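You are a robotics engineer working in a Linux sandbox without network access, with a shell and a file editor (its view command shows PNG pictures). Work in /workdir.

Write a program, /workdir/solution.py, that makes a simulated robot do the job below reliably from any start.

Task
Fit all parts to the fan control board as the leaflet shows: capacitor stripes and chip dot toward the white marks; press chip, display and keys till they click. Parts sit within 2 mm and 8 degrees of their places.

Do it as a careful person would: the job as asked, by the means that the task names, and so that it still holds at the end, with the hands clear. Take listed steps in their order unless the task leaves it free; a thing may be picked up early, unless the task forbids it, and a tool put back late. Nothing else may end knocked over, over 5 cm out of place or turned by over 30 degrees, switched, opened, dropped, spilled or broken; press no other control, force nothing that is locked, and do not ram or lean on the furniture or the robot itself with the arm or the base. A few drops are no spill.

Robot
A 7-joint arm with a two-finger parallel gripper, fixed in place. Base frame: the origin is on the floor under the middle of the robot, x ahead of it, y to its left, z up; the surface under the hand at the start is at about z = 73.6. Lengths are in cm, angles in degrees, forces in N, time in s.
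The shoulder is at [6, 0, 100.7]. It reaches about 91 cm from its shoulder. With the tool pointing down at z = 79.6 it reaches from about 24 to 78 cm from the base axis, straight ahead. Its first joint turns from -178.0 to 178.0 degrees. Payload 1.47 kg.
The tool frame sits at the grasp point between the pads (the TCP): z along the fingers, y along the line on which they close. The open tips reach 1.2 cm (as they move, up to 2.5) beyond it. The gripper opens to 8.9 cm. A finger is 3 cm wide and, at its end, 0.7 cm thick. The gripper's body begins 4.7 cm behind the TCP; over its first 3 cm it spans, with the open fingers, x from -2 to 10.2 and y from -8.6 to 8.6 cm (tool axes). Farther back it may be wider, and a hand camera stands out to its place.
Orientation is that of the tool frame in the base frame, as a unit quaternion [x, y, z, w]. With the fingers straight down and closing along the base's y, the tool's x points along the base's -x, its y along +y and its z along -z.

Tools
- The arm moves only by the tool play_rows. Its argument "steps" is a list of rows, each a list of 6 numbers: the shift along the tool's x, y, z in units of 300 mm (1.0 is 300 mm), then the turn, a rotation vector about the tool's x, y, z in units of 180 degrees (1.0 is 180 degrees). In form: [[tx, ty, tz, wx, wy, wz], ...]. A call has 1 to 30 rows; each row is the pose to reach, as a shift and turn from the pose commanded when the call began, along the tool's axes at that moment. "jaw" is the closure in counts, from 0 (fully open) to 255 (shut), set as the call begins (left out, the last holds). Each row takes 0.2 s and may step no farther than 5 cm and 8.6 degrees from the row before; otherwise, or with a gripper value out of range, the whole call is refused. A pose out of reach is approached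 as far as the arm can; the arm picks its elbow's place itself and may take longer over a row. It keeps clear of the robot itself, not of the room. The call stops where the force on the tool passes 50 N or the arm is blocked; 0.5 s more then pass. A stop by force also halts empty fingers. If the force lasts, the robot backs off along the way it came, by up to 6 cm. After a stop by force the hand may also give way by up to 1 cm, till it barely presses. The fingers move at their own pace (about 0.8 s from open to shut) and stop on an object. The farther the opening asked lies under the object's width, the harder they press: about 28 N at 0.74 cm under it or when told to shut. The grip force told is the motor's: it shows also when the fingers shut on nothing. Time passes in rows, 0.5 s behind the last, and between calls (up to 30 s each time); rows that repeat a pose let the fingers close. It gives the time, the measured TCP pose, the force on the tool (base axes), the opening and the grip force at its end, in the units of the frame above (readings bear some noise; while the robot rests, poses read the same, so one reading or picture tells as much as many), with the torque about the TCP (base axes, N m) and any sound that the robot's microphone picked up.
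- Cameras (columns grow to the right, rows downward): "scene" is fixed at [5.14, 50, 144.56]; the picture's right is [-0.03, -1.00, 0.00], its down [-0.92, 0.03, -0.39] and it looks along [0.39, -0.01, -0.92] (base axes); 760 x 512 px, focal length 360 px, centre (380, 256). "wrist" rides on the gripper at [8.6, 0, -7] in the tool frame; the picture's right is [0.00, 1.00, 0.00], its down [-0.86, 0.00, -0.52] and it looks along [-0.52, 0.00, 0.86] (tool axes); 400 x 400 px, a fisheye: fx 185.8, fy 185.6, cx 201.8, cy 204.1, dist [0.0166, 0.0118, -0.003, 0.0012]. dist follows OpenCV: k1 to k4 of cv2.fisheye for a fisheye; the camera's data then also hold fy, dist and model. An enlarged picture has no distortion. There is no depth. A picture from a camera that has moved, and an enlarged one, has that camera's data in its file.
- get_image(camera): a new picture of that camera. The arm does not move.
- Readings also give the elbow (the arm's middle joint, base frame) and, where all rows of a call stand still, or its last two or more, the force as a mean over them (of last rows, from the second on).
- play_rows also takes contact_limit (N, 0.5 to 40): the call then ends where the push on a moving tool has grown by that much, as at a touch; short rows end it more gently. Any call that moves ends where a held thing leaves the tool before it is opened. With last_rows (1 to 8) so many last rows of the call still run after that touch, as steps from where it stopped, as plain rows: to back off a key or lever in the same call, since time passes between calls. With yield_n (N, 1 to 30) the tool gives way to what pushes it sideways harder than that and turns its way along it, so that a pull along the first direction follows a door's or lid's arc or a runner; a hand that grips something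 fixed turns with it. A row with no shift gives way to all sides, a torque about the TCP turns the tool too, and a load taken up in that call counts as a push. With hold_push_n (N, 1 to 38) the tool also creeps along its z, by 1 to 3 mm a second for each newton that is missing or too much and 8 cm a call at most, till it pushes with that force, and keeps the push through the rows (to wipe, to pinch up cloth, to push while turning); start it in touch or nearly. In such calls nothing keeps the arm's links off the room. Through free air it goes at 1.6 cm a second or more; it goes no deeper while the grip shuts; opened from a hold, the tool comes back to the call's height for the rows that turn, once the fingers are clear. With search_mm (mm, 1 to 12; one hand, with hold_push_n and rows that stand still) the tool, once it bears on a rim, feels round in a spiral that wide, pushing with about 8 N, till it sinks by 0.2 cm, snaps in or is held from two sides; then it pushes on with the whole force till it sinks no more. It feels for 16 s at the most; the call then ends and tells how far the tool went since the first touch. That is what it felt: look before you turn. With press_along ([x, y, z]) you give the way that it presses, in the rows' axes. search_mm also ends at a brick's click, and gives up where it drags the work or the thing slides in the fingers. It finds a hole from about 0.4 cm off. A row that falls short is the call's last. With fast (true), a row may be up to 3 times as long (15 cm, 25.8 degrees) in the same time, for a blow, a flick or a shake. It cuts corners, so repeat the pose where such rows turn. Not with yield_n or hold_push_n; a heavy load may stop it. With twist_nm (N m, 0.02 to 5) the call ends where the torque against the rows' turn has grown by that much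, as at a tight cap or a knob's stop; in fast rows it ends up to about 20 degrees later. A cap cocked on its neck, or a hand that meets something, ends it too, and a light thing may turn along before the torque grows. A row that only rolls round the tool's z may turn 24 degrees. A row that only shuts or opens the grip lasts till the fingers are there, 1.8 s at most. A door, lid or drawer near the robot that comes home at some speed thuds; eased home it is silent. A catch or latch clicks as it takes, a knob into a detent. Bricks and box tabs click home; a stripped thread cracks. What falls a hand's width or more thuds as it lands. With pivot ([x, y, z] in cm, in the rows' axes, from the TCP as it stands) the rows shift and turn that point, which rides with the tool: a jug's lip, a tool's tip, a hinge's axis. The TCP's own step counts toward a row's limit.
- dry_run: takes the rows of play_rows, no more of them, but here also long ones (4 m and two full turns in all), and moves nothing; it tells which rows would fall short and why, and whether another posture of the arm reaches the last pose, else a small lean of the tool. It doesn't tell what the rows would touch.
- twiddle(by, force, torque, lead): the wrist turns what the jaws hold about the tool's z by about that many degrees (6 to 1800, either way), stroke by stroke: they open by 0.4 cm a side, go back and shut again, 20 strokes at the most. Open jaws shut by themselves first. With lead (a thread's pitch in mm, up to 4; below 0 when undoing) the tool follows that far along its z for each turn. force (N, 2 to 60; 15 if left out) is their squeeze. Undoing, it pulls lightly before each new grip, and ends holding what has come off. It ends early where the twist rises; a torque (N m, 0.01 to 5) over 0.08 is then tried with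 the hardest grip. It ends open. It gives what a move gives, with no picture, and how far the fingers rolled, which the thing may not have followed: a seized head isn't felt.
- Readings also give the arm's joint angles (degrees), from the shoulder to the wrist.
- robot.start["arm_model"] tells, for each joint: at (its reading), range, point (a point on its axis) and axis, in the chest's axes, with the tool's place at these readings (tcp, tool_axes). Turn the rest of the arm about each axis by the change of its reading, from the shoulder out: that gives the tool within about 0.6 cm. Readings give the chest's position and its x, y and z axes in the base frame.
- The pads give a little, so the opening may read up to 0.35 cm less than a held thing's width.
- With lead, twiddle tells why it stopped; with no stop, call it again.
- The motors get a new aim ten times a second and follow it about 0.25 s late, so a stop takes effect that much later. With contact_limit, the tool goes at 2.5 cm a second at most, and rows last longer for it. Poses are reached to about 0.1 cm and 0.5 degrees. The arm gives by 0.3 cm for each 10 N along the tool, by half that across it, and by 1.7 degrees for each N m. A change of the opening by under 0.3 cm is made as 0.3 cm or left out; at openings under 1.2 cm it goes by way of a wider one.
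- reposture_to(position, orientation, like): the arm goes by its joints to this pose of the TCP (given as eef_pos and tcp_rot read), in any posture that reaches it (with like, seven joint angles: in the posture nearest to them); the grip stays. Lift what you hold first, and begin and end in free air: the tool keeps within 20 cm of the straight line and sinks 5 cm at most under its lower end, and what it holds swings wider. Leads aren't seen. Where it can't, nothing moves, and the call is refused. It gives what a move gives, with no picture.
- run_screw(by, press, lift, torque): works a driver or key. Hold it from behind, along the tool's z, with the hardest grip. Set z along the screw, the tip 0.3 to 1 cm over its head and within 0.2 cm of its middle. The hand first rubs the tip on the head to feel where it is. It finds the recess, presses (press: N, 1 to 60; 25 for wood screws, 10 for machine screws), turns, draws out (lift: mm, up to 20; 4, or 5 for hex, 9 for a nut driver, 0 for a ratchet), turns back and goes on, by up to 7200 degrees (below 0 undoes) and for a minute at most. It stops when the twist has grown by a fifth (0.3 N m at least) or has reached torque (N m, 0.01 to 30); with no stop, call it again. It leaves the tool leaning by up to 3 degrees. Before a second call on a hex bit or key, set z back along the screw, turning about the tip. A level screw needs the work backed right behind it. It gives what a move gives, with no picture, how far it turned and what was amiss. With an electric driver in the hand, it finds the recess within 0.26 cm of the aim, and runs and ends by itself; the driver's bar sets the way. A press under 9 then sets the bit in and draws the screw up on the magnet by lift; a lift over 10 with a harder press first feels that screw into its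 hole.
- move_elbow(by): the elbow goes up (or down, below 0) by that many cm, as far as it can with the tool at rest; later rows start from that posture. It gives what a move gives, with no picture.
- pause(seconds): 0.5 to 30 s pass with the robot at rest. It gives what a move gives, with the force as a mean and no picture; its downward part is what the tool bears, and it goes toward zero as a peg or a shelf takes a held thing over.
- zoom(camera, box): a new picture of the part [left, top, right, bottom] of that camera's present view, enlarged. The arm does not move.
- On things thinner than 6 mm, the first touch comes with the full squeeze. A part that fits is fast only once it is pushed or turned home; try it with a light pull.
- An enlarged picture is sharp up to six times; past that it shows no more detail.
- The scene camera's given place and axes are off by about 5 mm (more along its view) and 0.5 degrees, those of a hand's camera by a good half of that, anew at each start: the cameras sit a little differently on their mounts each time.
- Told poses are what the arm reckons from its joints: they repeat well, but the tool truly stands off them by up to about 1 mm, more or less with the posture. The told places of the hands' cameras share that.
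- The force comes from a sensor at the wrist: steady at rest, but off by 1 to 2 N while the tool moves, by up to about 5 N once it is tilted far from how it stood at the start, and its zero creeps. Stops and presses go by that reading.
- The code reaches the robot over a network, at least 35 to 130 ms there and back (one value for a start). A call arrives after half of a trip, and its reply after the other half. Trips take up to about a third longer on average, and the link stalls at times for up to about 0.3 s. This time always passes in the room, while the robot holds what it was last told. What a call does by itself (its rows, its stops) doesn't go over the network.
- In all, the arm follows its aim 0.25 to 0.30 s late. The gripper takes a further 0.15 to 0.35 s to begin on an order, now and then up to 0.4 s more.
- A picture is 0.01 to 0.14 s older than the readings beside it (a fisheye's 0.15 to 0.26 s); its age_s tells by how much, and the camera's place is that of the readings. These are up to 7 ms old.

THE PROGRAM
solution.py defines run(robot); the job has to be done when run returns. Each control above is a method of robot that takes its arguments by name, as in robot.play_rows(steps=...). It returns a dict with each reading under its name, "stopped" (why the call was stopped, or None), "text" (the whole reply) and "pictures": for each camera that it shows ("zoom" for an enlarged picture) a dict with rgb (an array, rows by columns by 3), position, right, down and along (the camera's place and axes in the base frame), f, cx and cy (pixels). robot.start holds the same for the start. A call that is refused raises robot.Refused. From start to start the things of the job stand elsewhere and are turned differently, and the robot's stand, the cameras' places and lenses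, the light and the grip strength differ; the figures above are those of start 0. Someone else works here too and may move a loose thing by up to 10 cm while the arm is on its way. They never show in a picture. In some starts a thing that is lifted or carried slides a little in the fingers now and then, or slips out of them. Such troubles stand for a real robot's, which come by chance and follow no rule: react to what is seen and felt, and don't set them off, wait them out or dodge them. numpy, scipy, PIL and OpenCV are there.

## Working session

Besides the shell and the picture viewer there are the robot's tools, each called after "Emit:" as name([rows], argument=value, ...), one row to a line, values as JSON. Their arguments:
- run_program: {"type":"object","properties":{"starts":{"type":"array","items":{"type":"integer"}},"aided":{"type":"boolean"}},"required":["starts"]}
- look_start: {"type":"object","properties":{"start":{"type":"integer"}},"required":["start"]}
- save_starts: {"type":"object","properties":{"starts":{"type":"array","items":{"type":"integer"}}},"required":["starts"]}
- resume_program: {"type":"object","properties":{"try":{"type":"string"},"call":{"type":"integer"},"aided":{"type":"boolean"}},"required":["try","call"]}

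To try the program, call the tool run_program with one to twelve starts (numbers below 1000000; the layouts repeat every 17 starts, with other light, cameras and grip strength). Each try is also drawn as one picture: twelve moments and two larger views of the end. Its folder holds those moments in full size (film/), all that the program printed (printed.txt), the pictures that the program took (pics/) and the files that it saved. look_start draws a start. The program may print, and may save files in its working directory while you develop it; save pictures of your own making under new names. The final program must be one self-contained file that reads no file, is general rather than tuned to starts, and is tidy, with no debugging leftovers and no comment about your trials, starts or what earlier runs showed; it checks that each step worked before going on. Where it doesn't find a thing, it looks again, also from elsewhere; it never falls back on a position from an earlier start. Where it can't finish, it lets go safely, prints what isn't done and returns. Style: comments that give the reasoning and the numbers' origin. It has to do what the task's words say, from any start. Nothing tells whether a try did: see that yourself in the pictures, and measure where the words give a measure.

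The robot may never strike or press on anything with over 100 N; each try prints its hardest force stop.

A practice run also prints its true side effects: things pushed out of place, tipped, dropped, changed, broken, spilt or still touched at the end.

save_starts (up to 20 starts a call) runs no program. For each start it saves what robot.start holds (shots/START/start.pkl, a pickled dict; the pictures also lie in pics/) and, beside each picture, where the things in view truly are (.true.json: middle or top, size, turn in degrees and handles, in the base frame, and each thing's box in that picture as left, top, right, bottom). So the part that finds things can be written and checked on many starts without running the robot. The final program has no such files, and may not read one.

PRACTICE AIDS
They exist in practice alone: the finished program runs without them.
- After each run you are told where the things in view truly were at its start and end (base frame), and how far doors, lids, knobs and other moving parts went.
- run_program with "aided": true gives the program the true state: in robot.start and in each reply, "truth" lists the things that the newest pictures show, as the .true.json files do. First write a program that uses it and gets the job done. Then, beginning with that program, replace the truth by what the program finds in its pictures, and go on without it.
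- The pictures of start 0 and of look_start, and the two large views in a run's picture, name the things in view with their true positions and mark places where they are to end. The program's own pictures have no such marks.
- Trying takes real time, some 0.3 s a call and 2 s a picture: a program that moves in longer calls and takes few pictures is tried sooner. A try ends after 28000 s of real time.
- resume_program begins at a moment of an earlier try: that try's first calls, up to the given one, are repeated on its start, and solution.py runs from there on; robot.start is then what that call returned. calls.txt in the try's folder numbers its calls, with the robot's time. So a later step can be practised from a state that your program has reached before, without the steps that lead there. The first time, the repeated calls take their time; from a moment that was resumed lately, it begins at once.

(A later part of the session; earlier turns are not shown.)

View /workdir/v/m0.jpg

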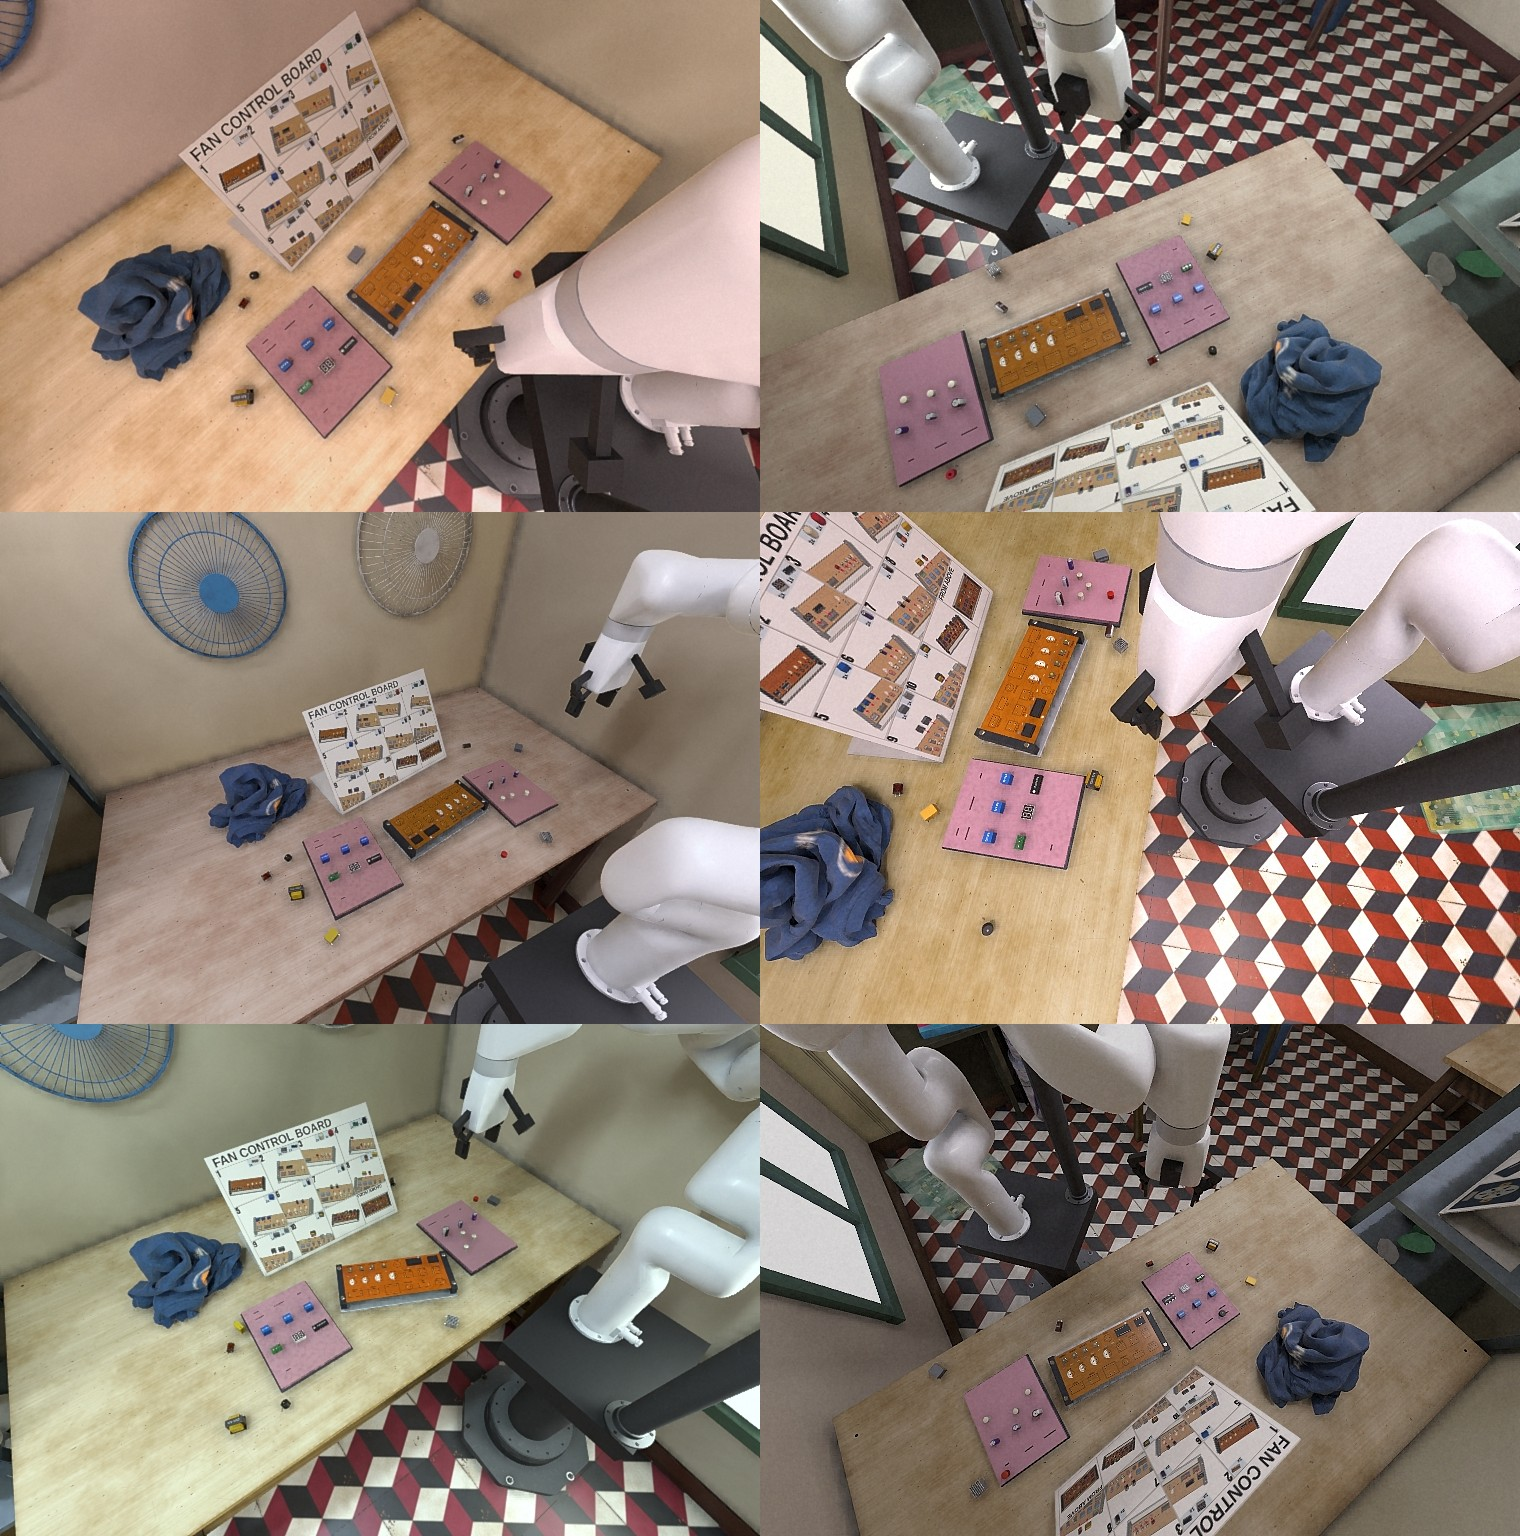

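View /workdir/v/m1.jpg

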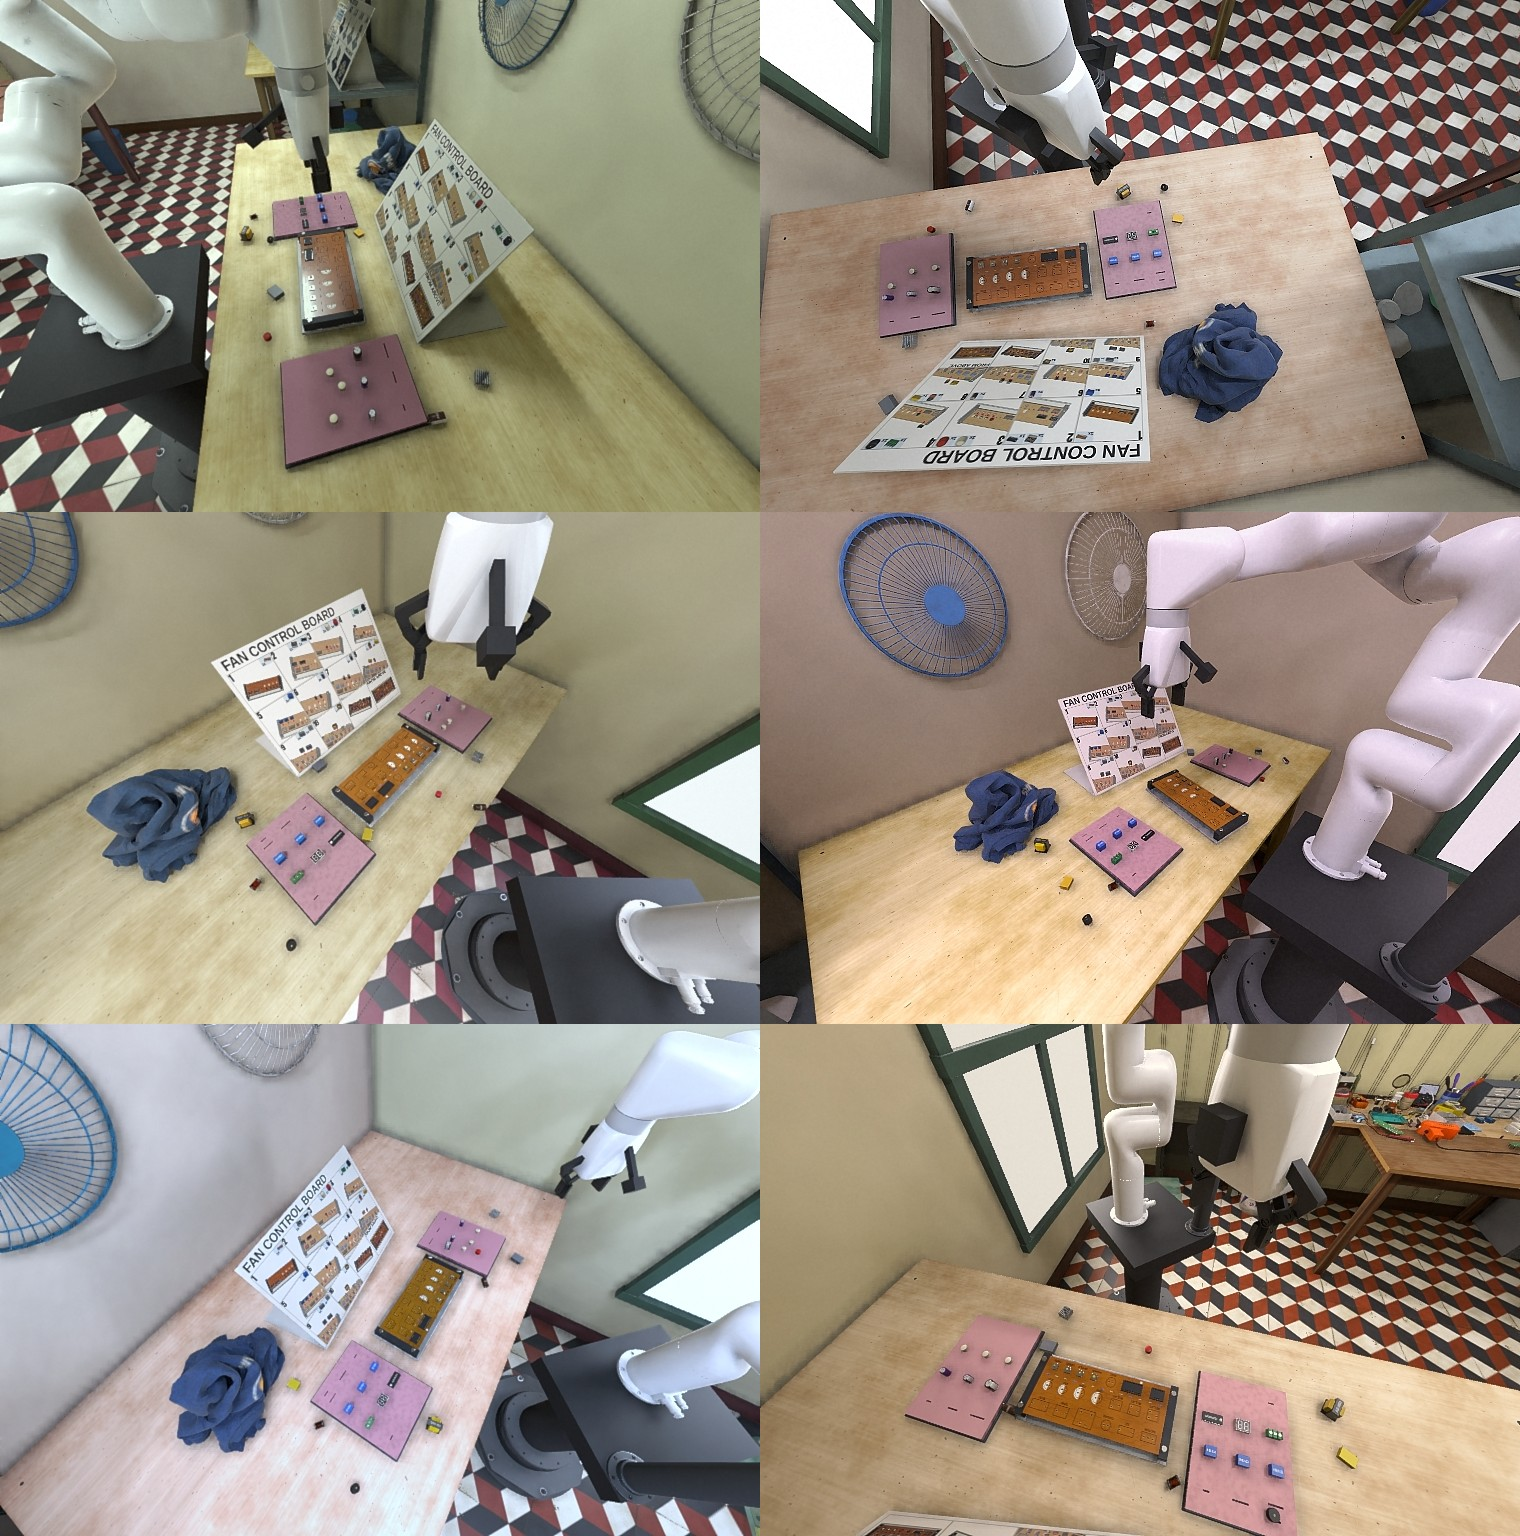

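View /workdir/v/m2.jpg

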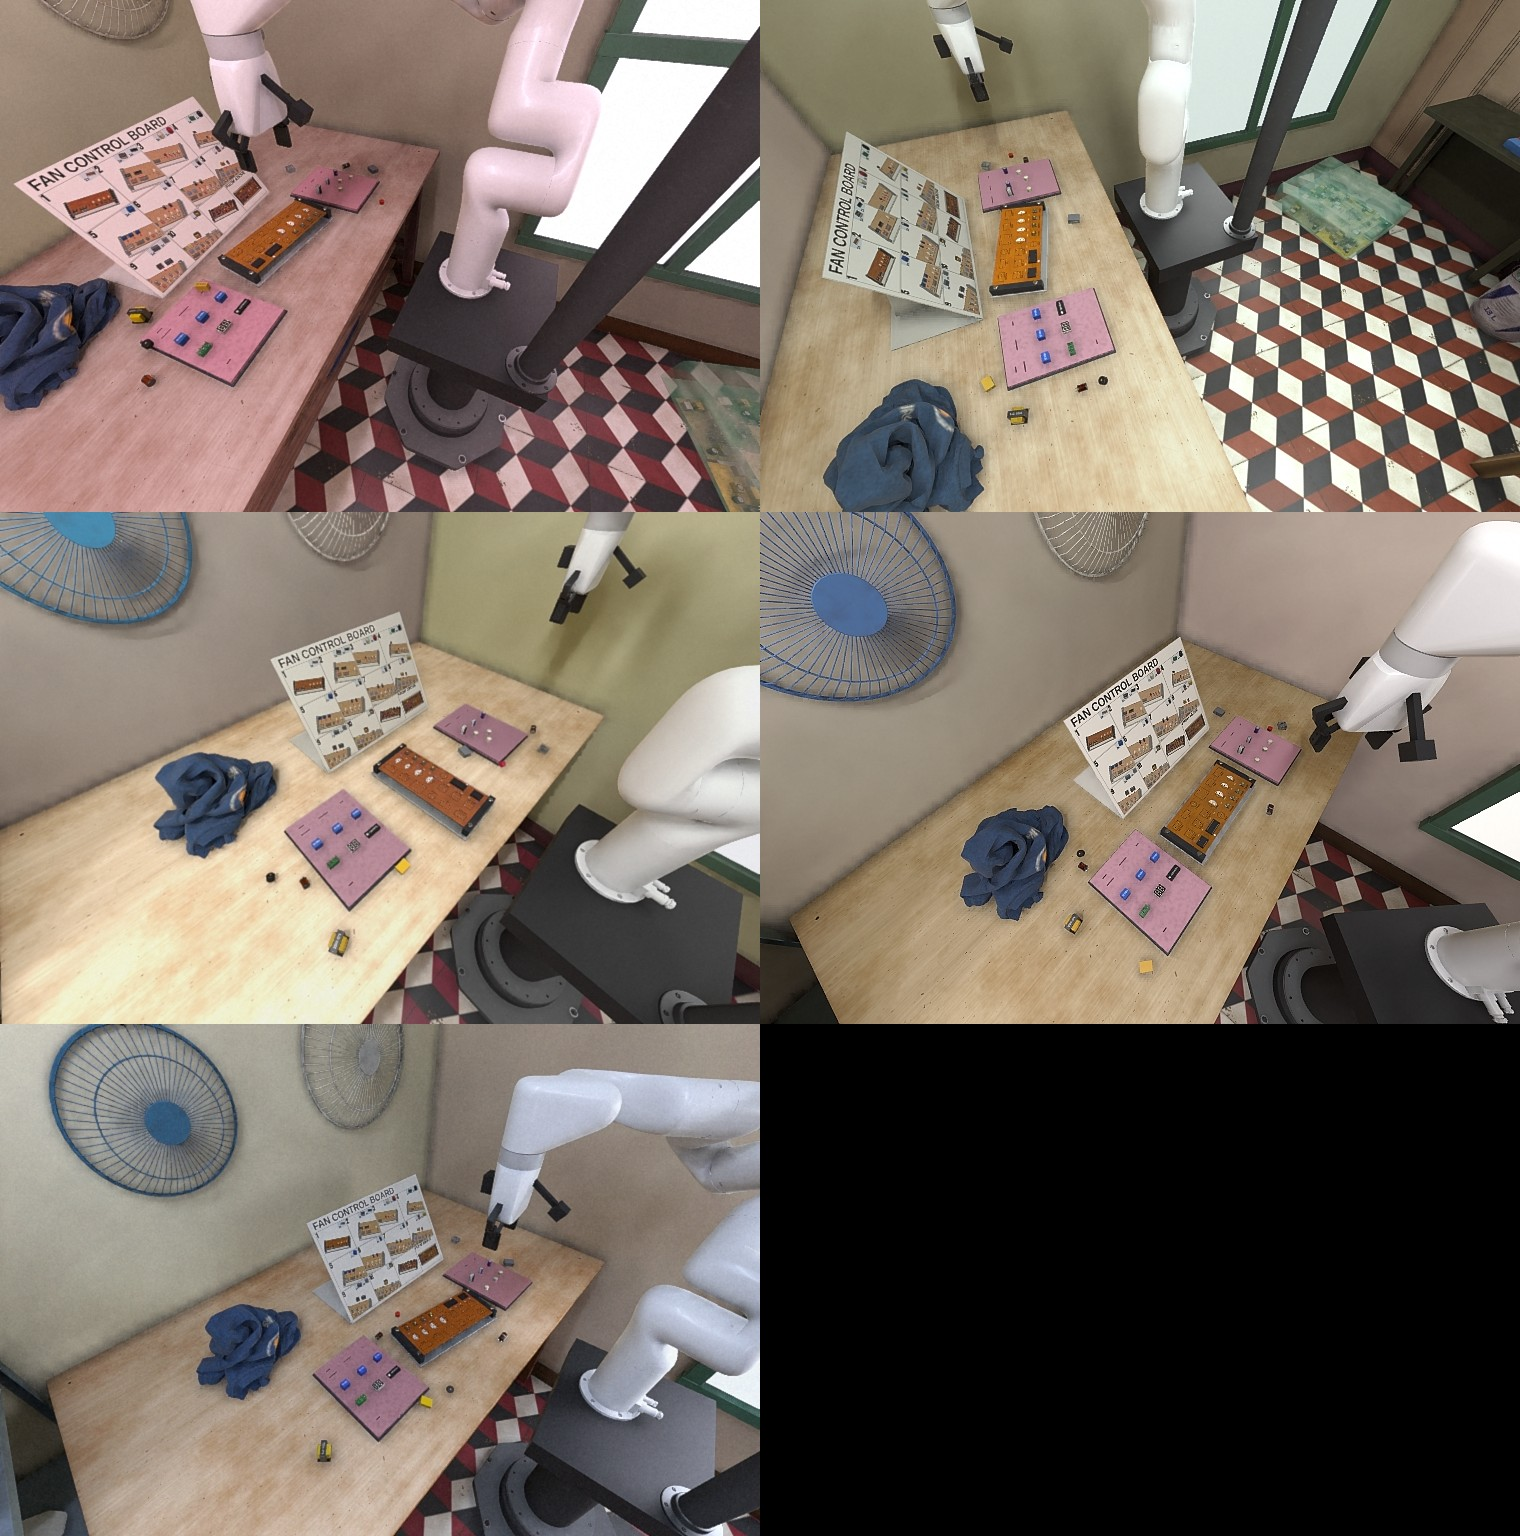

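```bash
cd /workdir; cat > solution.py <<'E'
import pickle
def run(robot):
    print(robot.start.get('truth'))
    print([a for a in dir(robot) if not a.startswith('_')])
    for b in ([170,0,430,280],[175,110,305,240],[260,40,390,170],[290,100,420,230],[230,150,360,280],[340,195,485,340],[240,280,400,440],[420,125,560,265]):
        r=robot.zoom(camera='scene',box=b)
        print(r['text'], r['pictures']['zoom']['rgb'].shape,{k:v for k,v in r['pictures']['zoom'].items() if k!='rgb'})
E
```

```text
(no output)
```

Emit:
run_program(starts=[0], aided=true)

```text
start 0: the program ran to its end; ended at 0 s after 8 calls; force stops 0; side effects: none; picture: runs/002_start0/film.png
truly, at the start (base frame, cm): fan control board middle [32.2, 42.2, 75.6], turned -42.0 degrees; round buzzer middle [31.4, 75.0, 74.3], turned 57.0 degrees; terminal strip middle [9.1, 63.4, 75.5], turned -47.0 degrees; blue relay middle [13.1, 67.2, 75.5], turned -47.0 degrees; blue relay middle [16.7, 63.3, 75.5], turned -47.0 degrees; blue relay middle [20.3, 59.4, 75.5], turned -47.0 degrees; small purple capacitor middle [52.7, 25.2, 75.8], turned 133.0 degrees; small purple capacitor middle [56.3, 21.3, 75.8], turned -47.0 degrees; tall brown capacitor middle [65.1, 29.2, 74.4], turned -155.0 degrees; tall brown capacitor middle [49.0, 29.0, 76.1], turned 133.0 degrees; yellow filter capacitor middle [7.1, 48.4, 74.2], turned 148.0 degrees; copper choke middle [25.2, 76.8, 74.3], turned -120.0 degrees; finned board cooler middle [25.1, 28.9, 74.4], turned 30.0 degrees; grey motor capacitor middle [35.4, 54.3, 74.3], turned 142.0 degrees; small transformer middle [7.9, 74.4, 75.3], turned -84.0 degrees; long chip middle [16.4, 55.7, 75.1], turned -47.0 degrees
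truly, at the end (base frame, cm): fan control board middle [32.2, 42.2, 75.6], turned -42.0 degrees; round buzzer middle [31.4, 75.0, 74.3], turned 57.0 degrees; terminal strip middle [9.1, 63.4, 75.5], turned -47.0 degrees; blue relay middle [13.1, 67.2, 75.5], turned -47.0 degrees; blue relay middle [16.7, 63.3, 75.5], turned -47.0 degrees; blue relay middle [20.3, 59.4, 75.5], turned -47.0 degrees; small purple capacitor middle [52.7, 25.2, 75.8], turned 133.0 degrees; small purple capacitor middle [56.3, 21.3, 75.8], turned -47.0 degrees; tall brown capacitor middle [65.1, 29.2, 74.4], turned -155.0 degrees; tall brown capacitor middle [49.0, 29.0, 76.1], turned 133.0 degrees; yellow filter capacitor middle [7.1, 48.4, 74.2], turned 148.0 degrees; copper choke middle [25.2, 76.8, 74.3], turned -120.0 degrees; finned board cooler middle [25.1, 28.9, 74.4], turned 30.0 degrees; grey motor capacitor middle [35.4, 54.3, 74.3], turned 142.0 degrees; small transformer middle [7.9, 74.4, 75.3], turned -84.0 degrees; long chip middle [16.4, 55.7, 75.1], turned -47.0 degrees
: 'long chip', 'centre': [16.4, 55.7, 75.1], 'size': [3.7, 1.6, 0.9], 'yaw': -47.0, 'tilt': 0, 'foot_top_z': [74.6, 75.5]}]
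['Refused', 'start']
1.83 times; it has an f, cx and cy of its own (512, 760, 3) {'position': array([  5.14,  50.  , 144.56]), 'right': array([-0.0319, -0.9995,  0.    ]), 'down': array([-0.9209,  0.0294, -0.3887]), 'along': array([ 0.3885, -0.0124, -0.9214]), 'f': 657.5, 'cx': 526.3, 'cy': 468.1, 'age_s': 0.07}
3.94 times; it has an f, cx and cy of its own (512, 760, 3) {'position': array([  5.14,  50.  , 144.56]), 'right': array([-0.0319, -0.9995,  0.    ]), 'down': array([-0.9209,  0.0294, -0.3887]), 'along': array([ 0.3885, -0.0124, -0.9214]), 'f': 1416.2, 'cx': 931.4, 'cy': 575.0, 'age_s': 0.12}
3.94 times; it has an f, cx and cy of its own (512, 760, 3) {'position': array([  5.14,  50.  , 144.56]), 'right': array([-0.0319, -0.9995,  0.    ]), 'down': array([-0.9209,  0.0294, -0.3887]), 'along': array([ 0.3885, -0.0124, -0.9214]), 'f': 1416.2, 'cx': 596.6, 'cy': 850.7, 'age_s': 0.104}
3.94 times; it has an f, cx and cy of its own (512, 760, 3) {'position': array([  5.14,  50.  , 144.56]), 'right': array([-0.0319, -0.9995,  0.    ]), 'down': array([-0.9209,  0.0294, -0.3887]), 'along': array([ 0.3885, -0.0124, -0.9214]), 'f': 1416.2, 'cx': 478.5, 'cy': 614.4, 'age_s': 0.087}
3.94 times; it has an f, cx and cy of its own (512, 760, 3) {'position': array([  5.14,  50.  , 144.56]), 'right': array([-0.0319, -0.9995,  0.    ]), 'down': array([-0.9209,  0.0294, -0.3887]), 'along': array([ 0.3885, -0.0124, -0.9214]), 'f': 1416.2, 'cx': 714.8, 'cy': 417.5, 'age_s': 0.07}
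3.53 times; it has an f, cx and cy of its own (512, 760, 3) {'position': array([  5.14,  50.  , 144.56]), 'right': array([-0.0319, -0.9995,  0.    ]), 'down': array([-0.9209,  0.0294, -0.3887]), 'along': array([ 0.3885, -0.0124, -0.9214]), 'f': 1269.7, 'cx': 265.2, 'cy': 215.4, 'age_s': 0.12}
3.20 times; it has an f, cx and cy of its own (512, 760, 3) {'position': array([  5.14,  50.  , 144.56]), 'right': array([-0.0319, -0.9995,  0.    ]), 'down': array([-0.9209,  0.0294, -0.3887]), 'along': array([ 0.3885, -0.0124, -0.9214]), 'f': 1150.6, 'cx': 572.0, 'cy': -76.8, 'age_s': 0.103}
3.66 times; it has an f, cx and cy of its own (512, 760, 3) {'position': array([  5.14,  50.  , 144.56]), 'right': array([-0.0319, -0.9995,  0.    ]), 'down': array([-0.9209,  0.0294, -0.3887]), 'along': array([ 0.3885, -0.0124, -0.9214]), 'f': 1315.0, 'cx': -22.3, 'cy': 479.1, 'age_s': 0.087}
```

```bash
cd /workdir; ls -R runs/002_start0; cat runs/002_start0/calls.txt; head -c 1500 runs/002_start0/printed.txt; python3 -c "
from PIL import Image
import glob
fs=sorted(glob.glob('runs/002_start0/pics/*zoom*.png'))
M=Image.new('RGB',(1520,1024))
for i,f in enumerate(fs[1:5]): M.paste(Image.open(f),((i%2)*760,(i//2)*512))
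M.save('v/a.png')
M=Image.new('RGB',(1520,1024))
for i,f in enumerate(fs[5:]+fs[:1]): M.paste(Image.open(f),((i%2)*760,(i//2)*512))
M.save('v/b.png')
"
```

```text
runs/002_start0:
calls.txt
film
film.png
pics
printed.txt
solution.py

runs/002_start0/film:
00_0s.png
01_0s.png
02_0s.png
03_0s.png
04_0s.png
05_0s.png
06_0s.png
07_0s.png
08_0s.png
09_0s.png
10_0s.png
11_0s.png

runs/002_start0/pics:
000_scene.json
000_scene.png
000_wrist.json
000_wrist.png
001_zoom.json
001_zoom.png
002_zoom.json
002_zoom.png
003_zoom.json
003_zoom.png
004_zoom.json
004_zoom.png
005_zoom.json
005_zoom.png
006_zoom.json
006_zoom.png
007_zoom.json
007_zoom.png
008_zoom.json
008_zoom.png
1 0.0 s zoom
2 0.1 s zoom
3 0.1 s zoom
4 0.2 s zoom
5 0.2 s zoom
6 0.3 s zoom
7 0.3 s zoom
8 0.4 s zoom
[{'name': 'fan control board', 'centre': [32.2, 42.2, 75.6], 'size': [28.4, 13.2, 4.0], 'yaw': -42.0, 'tilt': 0, 'foot_top_z': [73.6, 77.6]}, {'name': 'round buzzer', 'centre': [31.4, 75.0, 74.3], 'size': [1.7, 1.7, 1.7], 'yaw': 57.0, 'tilt': 31, 'foot_top_z': [73.2, 75.5]}, {'name': 'terminal strip', 'centre': [9.1, 63.4, 75.5], 'size': [2.4, 1.2, 2.0], 'yaw': -47.0, 'tilt': 0, 'foot_top_z': [74.5, 76.5]}, {'name': 'blue relay', 'centre': [13.1, 67.2, 75.5], 'size': [1.9, 1.6, 2.0], 'yaw': -47.0, 'tilt': 0, 'foot_top_z': [74.5, 76.6]}, {'name': 'blue relay', 'centre': [16.7, 63.3, 75.5], 'size': [1.9, 1.6, 2.0], 'yaw': -47.0, 'tilt': 0, 'foot_top_z': [74.5, 76.6]}, {'name': 'blue relay', 'centre': [20.3, 59.4, 75.5], 'size': [1.9, 1.6, 2.0], 'yaw': -47.0, 'tilt': 0, 'foot_top_z': [74.5, 76.6]}, {'name': 'small purple capacitor', 'centre': [52.7, 25.2, 75.8], 'size': [1.3, 1.3, 2.5], 'yaw': 133.0, 'tilt': 0, 'foot_top_z': [74.5, 77.0]}, {'name': 'small purple capacitor', 'centre': [56.3, 21.3, 75.8], 'size':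 [1.3, 1.3, 2.5], 'yaw': -47.0, 'tilt': 0, 'foot_top_z': [74.5, 77.0]}, {'name': 'tall brown capacitor', 'centre': [65.1, 29.2, 74.4], 'size': [1.6, 1.6, 3.1], 'yaw': -155.0, 'tilt': 90, 'foot_top_z': [73.5, 75.3]}, {'name': 'tall brown capacitor', 'centre': [49.0, 29.0, 76.1], 'size': [1.6, 1.6, 3.1], 'yaw': 133.0, 'tilt': 0, 'foot_top_z': [74.5, 77.6]}, {'name': 'yellow filter capacitor', 'centre': [7.1, 48.4, 74.2], 'size': [2.6, 1.1, 2.4], 'yaw': 148.0, 'tilt': 90, 'fo
```

View /workdir/v/a.png

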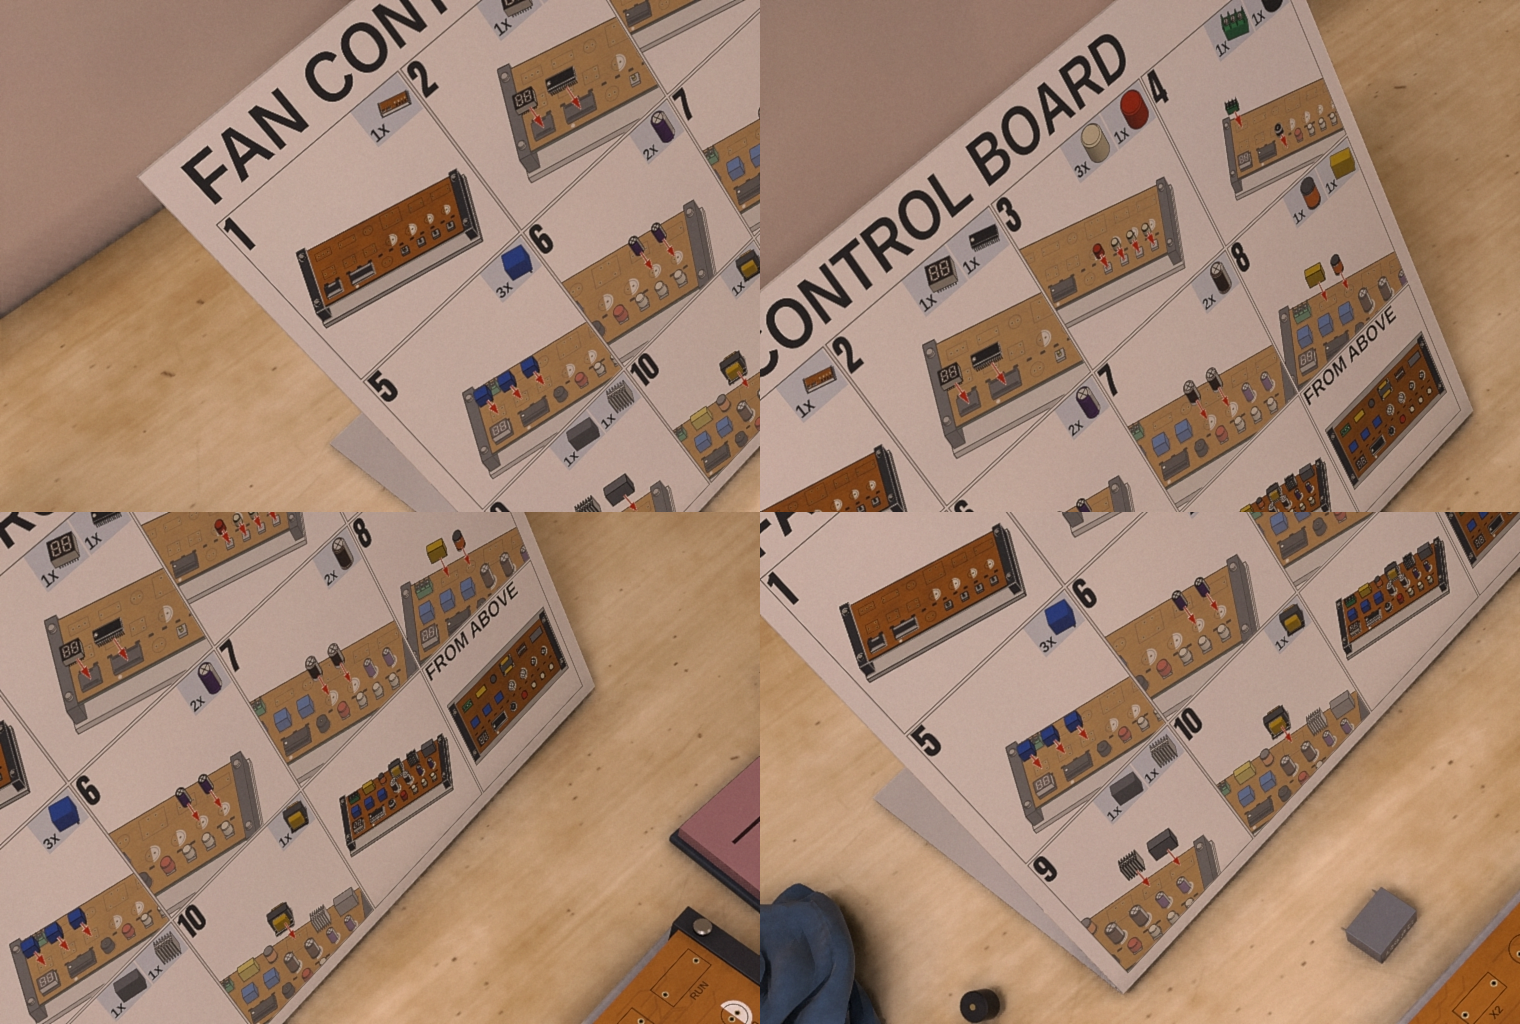

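View /workdir/v/b.png

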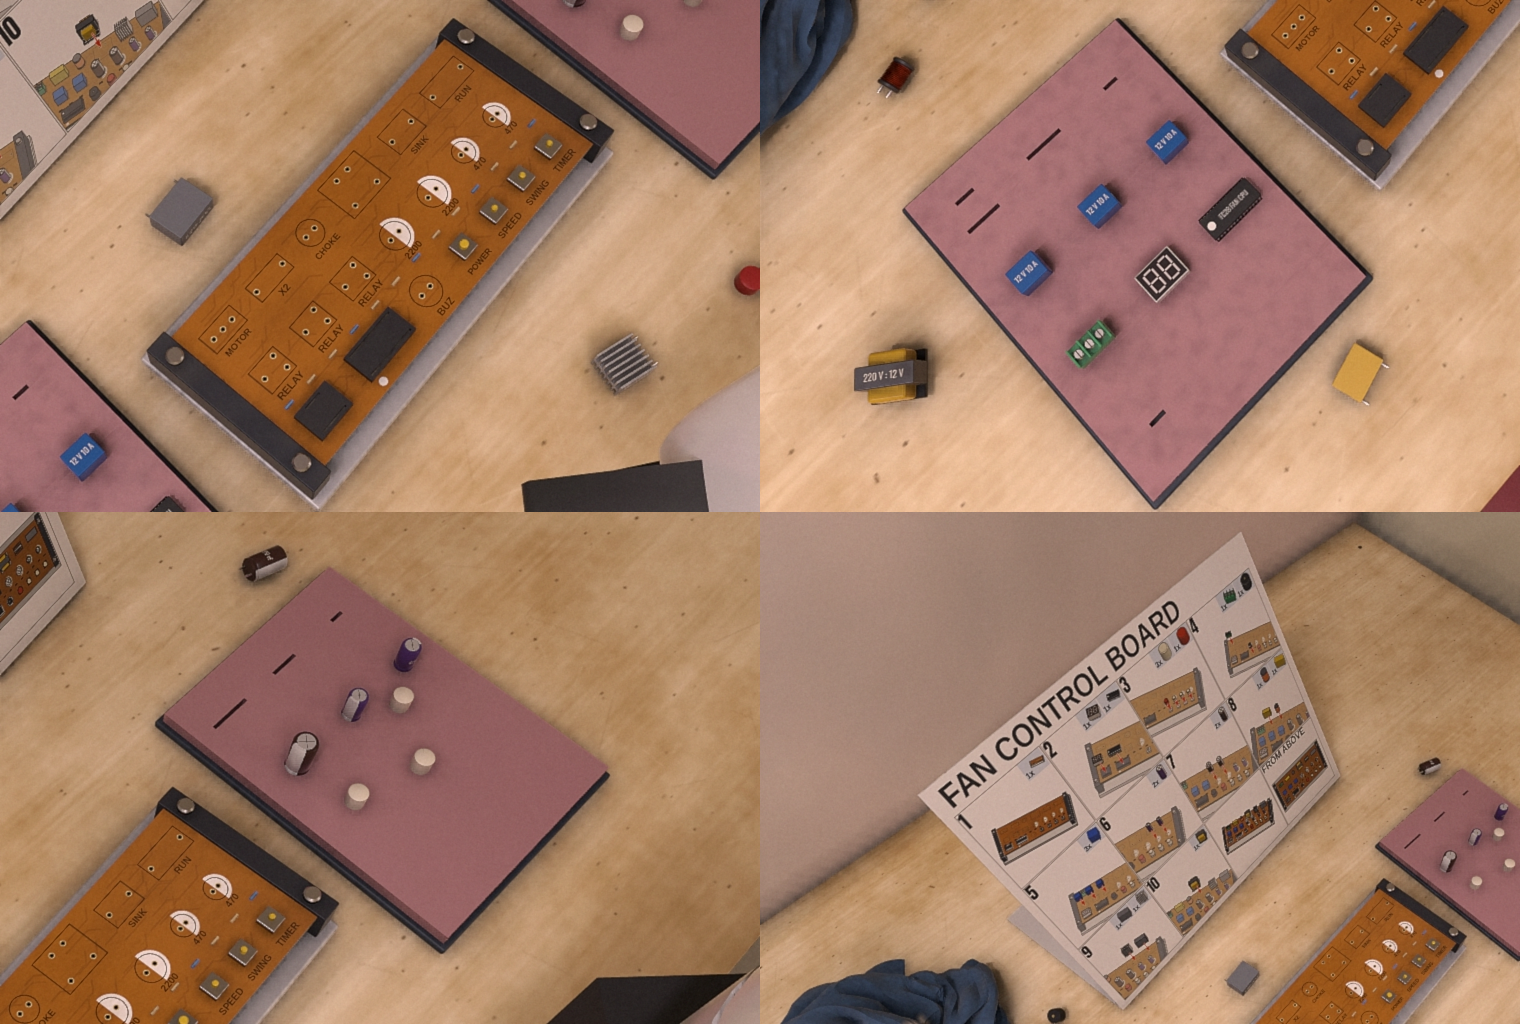

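View /workdir/runs/002_start0/film.png

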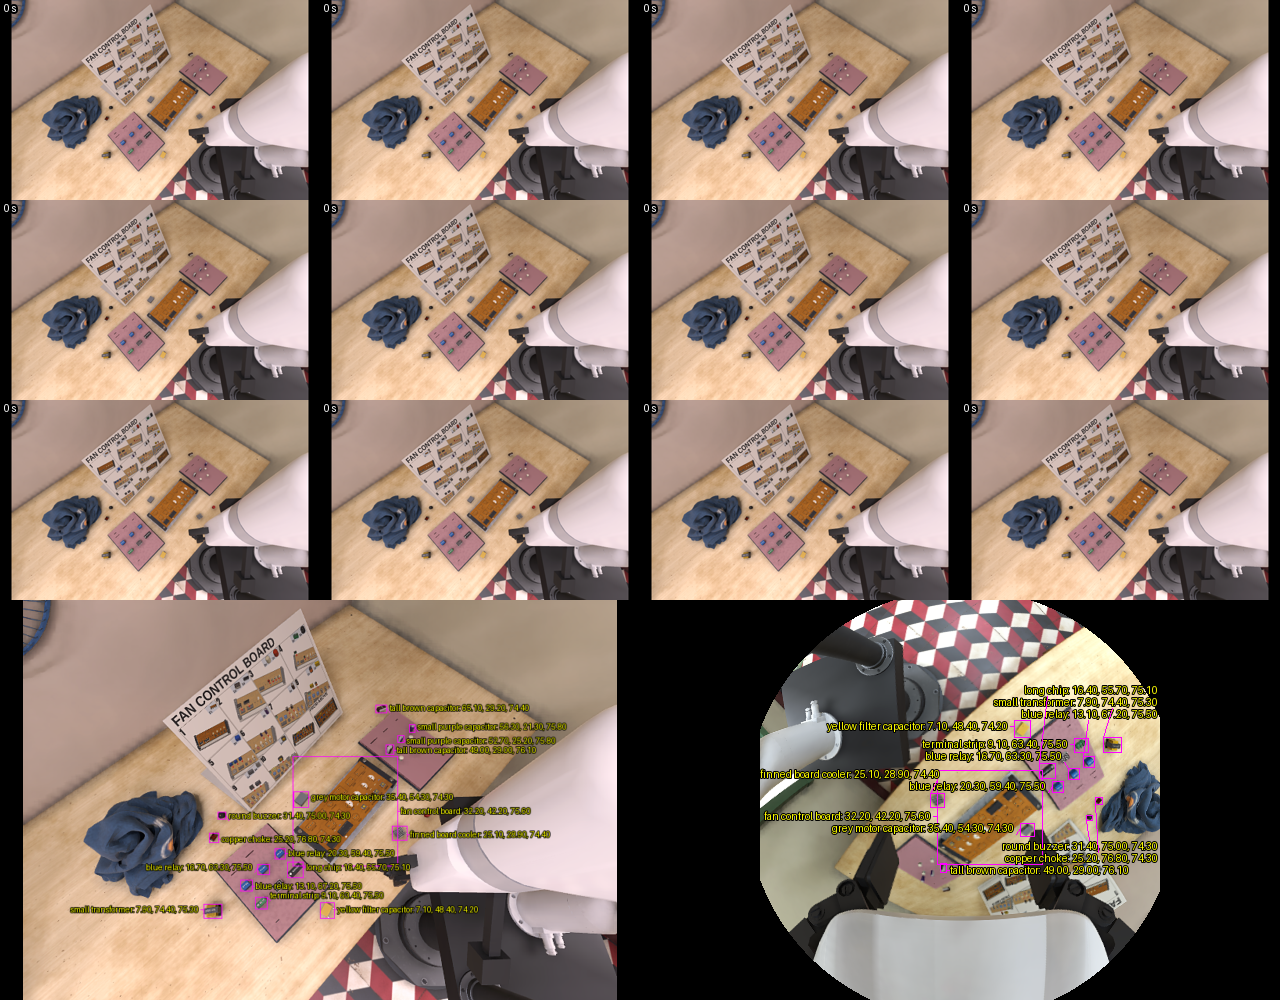

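```bash
cd /workdir; mkdir -p dev; cat > dev/base0.py <<'E'
import numpy as np, time, pickle, cv2
from scipy.spatial.transform import Rotation as Rot
def down(yaw, tilt=0):
    """yaw: direction the hand camera looks toward (tool -x)"""
    R=Rot.from_euler('z',yaw,degrees=True).as_matrix()@np.diag([-1.,1,-1])
    return R@Rot.from_euler('y',tilt,degrees=True).as_matrix()
class Arm:
    def __init__(s,robot):
        s.r=robot; s.take(robot.start); s.cp=s.p.copy(); s.cR=s.R.copy(); s.n=0
    def take(s,r):
        s.last=r; s.p=np.array(r['eef_pos']); s.R=Rot.from_quat(r['tcp_rot']).as_matrix()
    def go(s,p,R=None,step=4.,turn=8.,hold=0,**kw):
        R=s.cR if R is None else R
        p=np.array(p,float)
        while True:
            d=s.cR.T@(p-s.cp); w=Rot.from_matrix(s.cR.T@R).as_rotvec(degrees=True)
            n=int(max(1,np.ceil(np.linalg.norm(d)/step),np.ceil(np.linalg.norm(w)/turn)))
            m=min(n,30-hold)
            rows=[list(np.r_[d*k/n/30,w*k/n/180]) for k in range(1,m+1)]
            rows+=[rows[-1]]*hold
            t=time.time()
            r=s.r.play_rows(steps=rows,**kw); s.take(r); s.dt=time.time()-t
            s.cp=s.cp+s.cR@d*m/n; s.cR=s.cR@Rot.from_rotvec(w*m/n,degrees=True).as_matrix()
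            if r['stopped']:
                s.cp=s.p.copy(); s.cR=s.R.copy(); return r
            if m==n: return r
    def save(s,pic,name):
        pic=dict(pic); pic['tcp']=s.p; pic['R']=s.R; pic['width']=s.last['width']; pic['q']=s.last['joint angles']
        pickle.dump(pic,open(f'{s.n:03d}_{name}.pkl','wb')); s.n+=1
    def zoom(s,box,name='z',camera='wrist'):
        r=s.r.zoom(camera=camera,box=[int(round(b)) for b in box]); pic=r['pictures']['zoom']; pic['truth']=r.get('truth'); pic['box']=box; s.save(pic,name); return r
    def pix(s,P):
        w=s.r.start['pictures']['wrist']; R0=Rot.from_quat(s.r.start['tcp_rot']).as_matrix(); p0=np.array(s.r.start['eef_pos'])
        P=R0@(s.R.T@(np.array(P)-s.p))+p0
        v=np.array([w['right'],w['down'],w['along']])@(P-w['position'])
        r=np.hypot(v[0],v[1]); th=np.arctan2(r,v[2]); k=w['dist']; th=th*(1+k[0]*th**2+k[1]*th**4+k[2]*th**6+k[3]*th**8)
        return np.array([w['cx']+w['f']*th*v[0]/r,w['cy']+w['fy']*th*v[1]/r])
    def zoom_at(s,P,times,name='z'):
        u=s.pix(P); h=200/times
        return s.zoom([u[0]-h,u[1]-h,u[0]+h,u[1]+h],name)
    def scene_at(s,P,times=6,name='s'):
        w=s.scene; v=np.array([w['right'],w['down'],w['along']])@(np.array(P)-w['position'])
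        u=np.array([w['cx'],w['cy']])+w['f']*v[:2]/v[2]
        return s.zoom([u[0]-380/times,u[1]-256/times,u[0]+380/times,u[1]+256/times],name,'scene')
E
cat > dev/t1.py <<'E'
def run(robot):
    import os
    print(os.getcwd(), os.cpu_count())
    a=Arm(robot); a.scene=robot.start['pictures']['scene']
    T={t['name']:t for t in robot.start['truth']}
    b=T['fan control board']; c=np.array(b['centre'])
    r=a.go([c[0]-12,c[1],100],down(0)); print(r['text'],list(r['pictures']),a.dt,a.cp)
    print({k:v for k,v in r.items() if k not in('pictures','text','truth')})
    for yaw in (0,90):
      a.go([25,50,103],down(yaw))
      for jaw in (0,100,200,255):
        r=a.go(a.cp,jaw=jaw); print(jaw,r['width'],r['grip_force'],r['clock'],a.dt)
        if jaw in(0,200):
            t=time.time(); a.scene_at(a.p+[0,0,3],2.2); print('zoom',time.time()-t)
        if yaw==0:
            t=time.time(); r=a.zoom_at(a.p-[0,0,2],2.5); print('wz',time.time()-t,r['text'],{k:v for k,v in r['pictures']['zoom'].items() if k not in('rgb','truth')},r['pictures']['zoom']['rgb'].shape, list(r))
    for jaw in range(0,256,15):
        r=a.go(a.cp,jaw=jaw); print(jaw,r['width'],r['grip_force'],r['clock'])
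    r=a.go([c[0],c[1],88],down(b['yaw']+90),jaw=0)
    t=time.time(); r=robot.get_image(camera='wrist'); print(time.time()-t,r['text'],{k:v for k,v in r['pictures']['wrist'].items() if k not in('rgb','truth')}); a.save(r['pictures']['wrist'],'w')
    a.zoom([100,80,300,280]); a.zoom([0,0,400,400]); a.zoom([170,150,236,216])
E
cat dev/base0.py dev/t1.py > solution.py
cat > dev/mont.py <<'E'
import sys,glob,pickle,cv2,numpy as np
def mont(ims,out,cols=3,w=None,labels=None):
    if w: ims=[cv2.resize(i,(w,int(i.shape[0]*w/i.shape[1])),interpolation=cv2.INTER_AREA if w<i.shape[1] else cv2.INTER_CUBIC) for i in ims]
    H=max(i.shape[0] for i in ims); W=max(i.shape[1] for i in ims)
    rows=(len(ims)+cols-1)//cols
    M=np.zeros((rows*H,cols*W,3),np.uint8)
    for k,i in enumerate(ims):
        i=i.copy()
        if labels:
            cv2.putText(i,labels[k],(3,14),0,0.45,(0,0,0),3); cv2.putText(i,labels[k],(3,14),0,0.45,(255,255,0),1)
        M[k//cols*H:k//cols*H+i.shape[0],k%cols*W:k%cols*W+i.shape[1]]=i
    cv2.imwrite(out,M[:,:,::-1])
if __name__=='__main__':
    cols=int(sys.argv[1]); w=int(sys.argv[2]); fs=sys.argv[3:]
    ims=[pickle.load(open(f,'rb'))['rgb'] if f.endswith('pkl') else cv2.imread(f)[:,:,::-1] for f in fs]
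    mont(ims,'/workdir/v/a.png',cols,w,[f.split('/')[-1][:-4] for f in fs])
E
```

```text
(no output)
```

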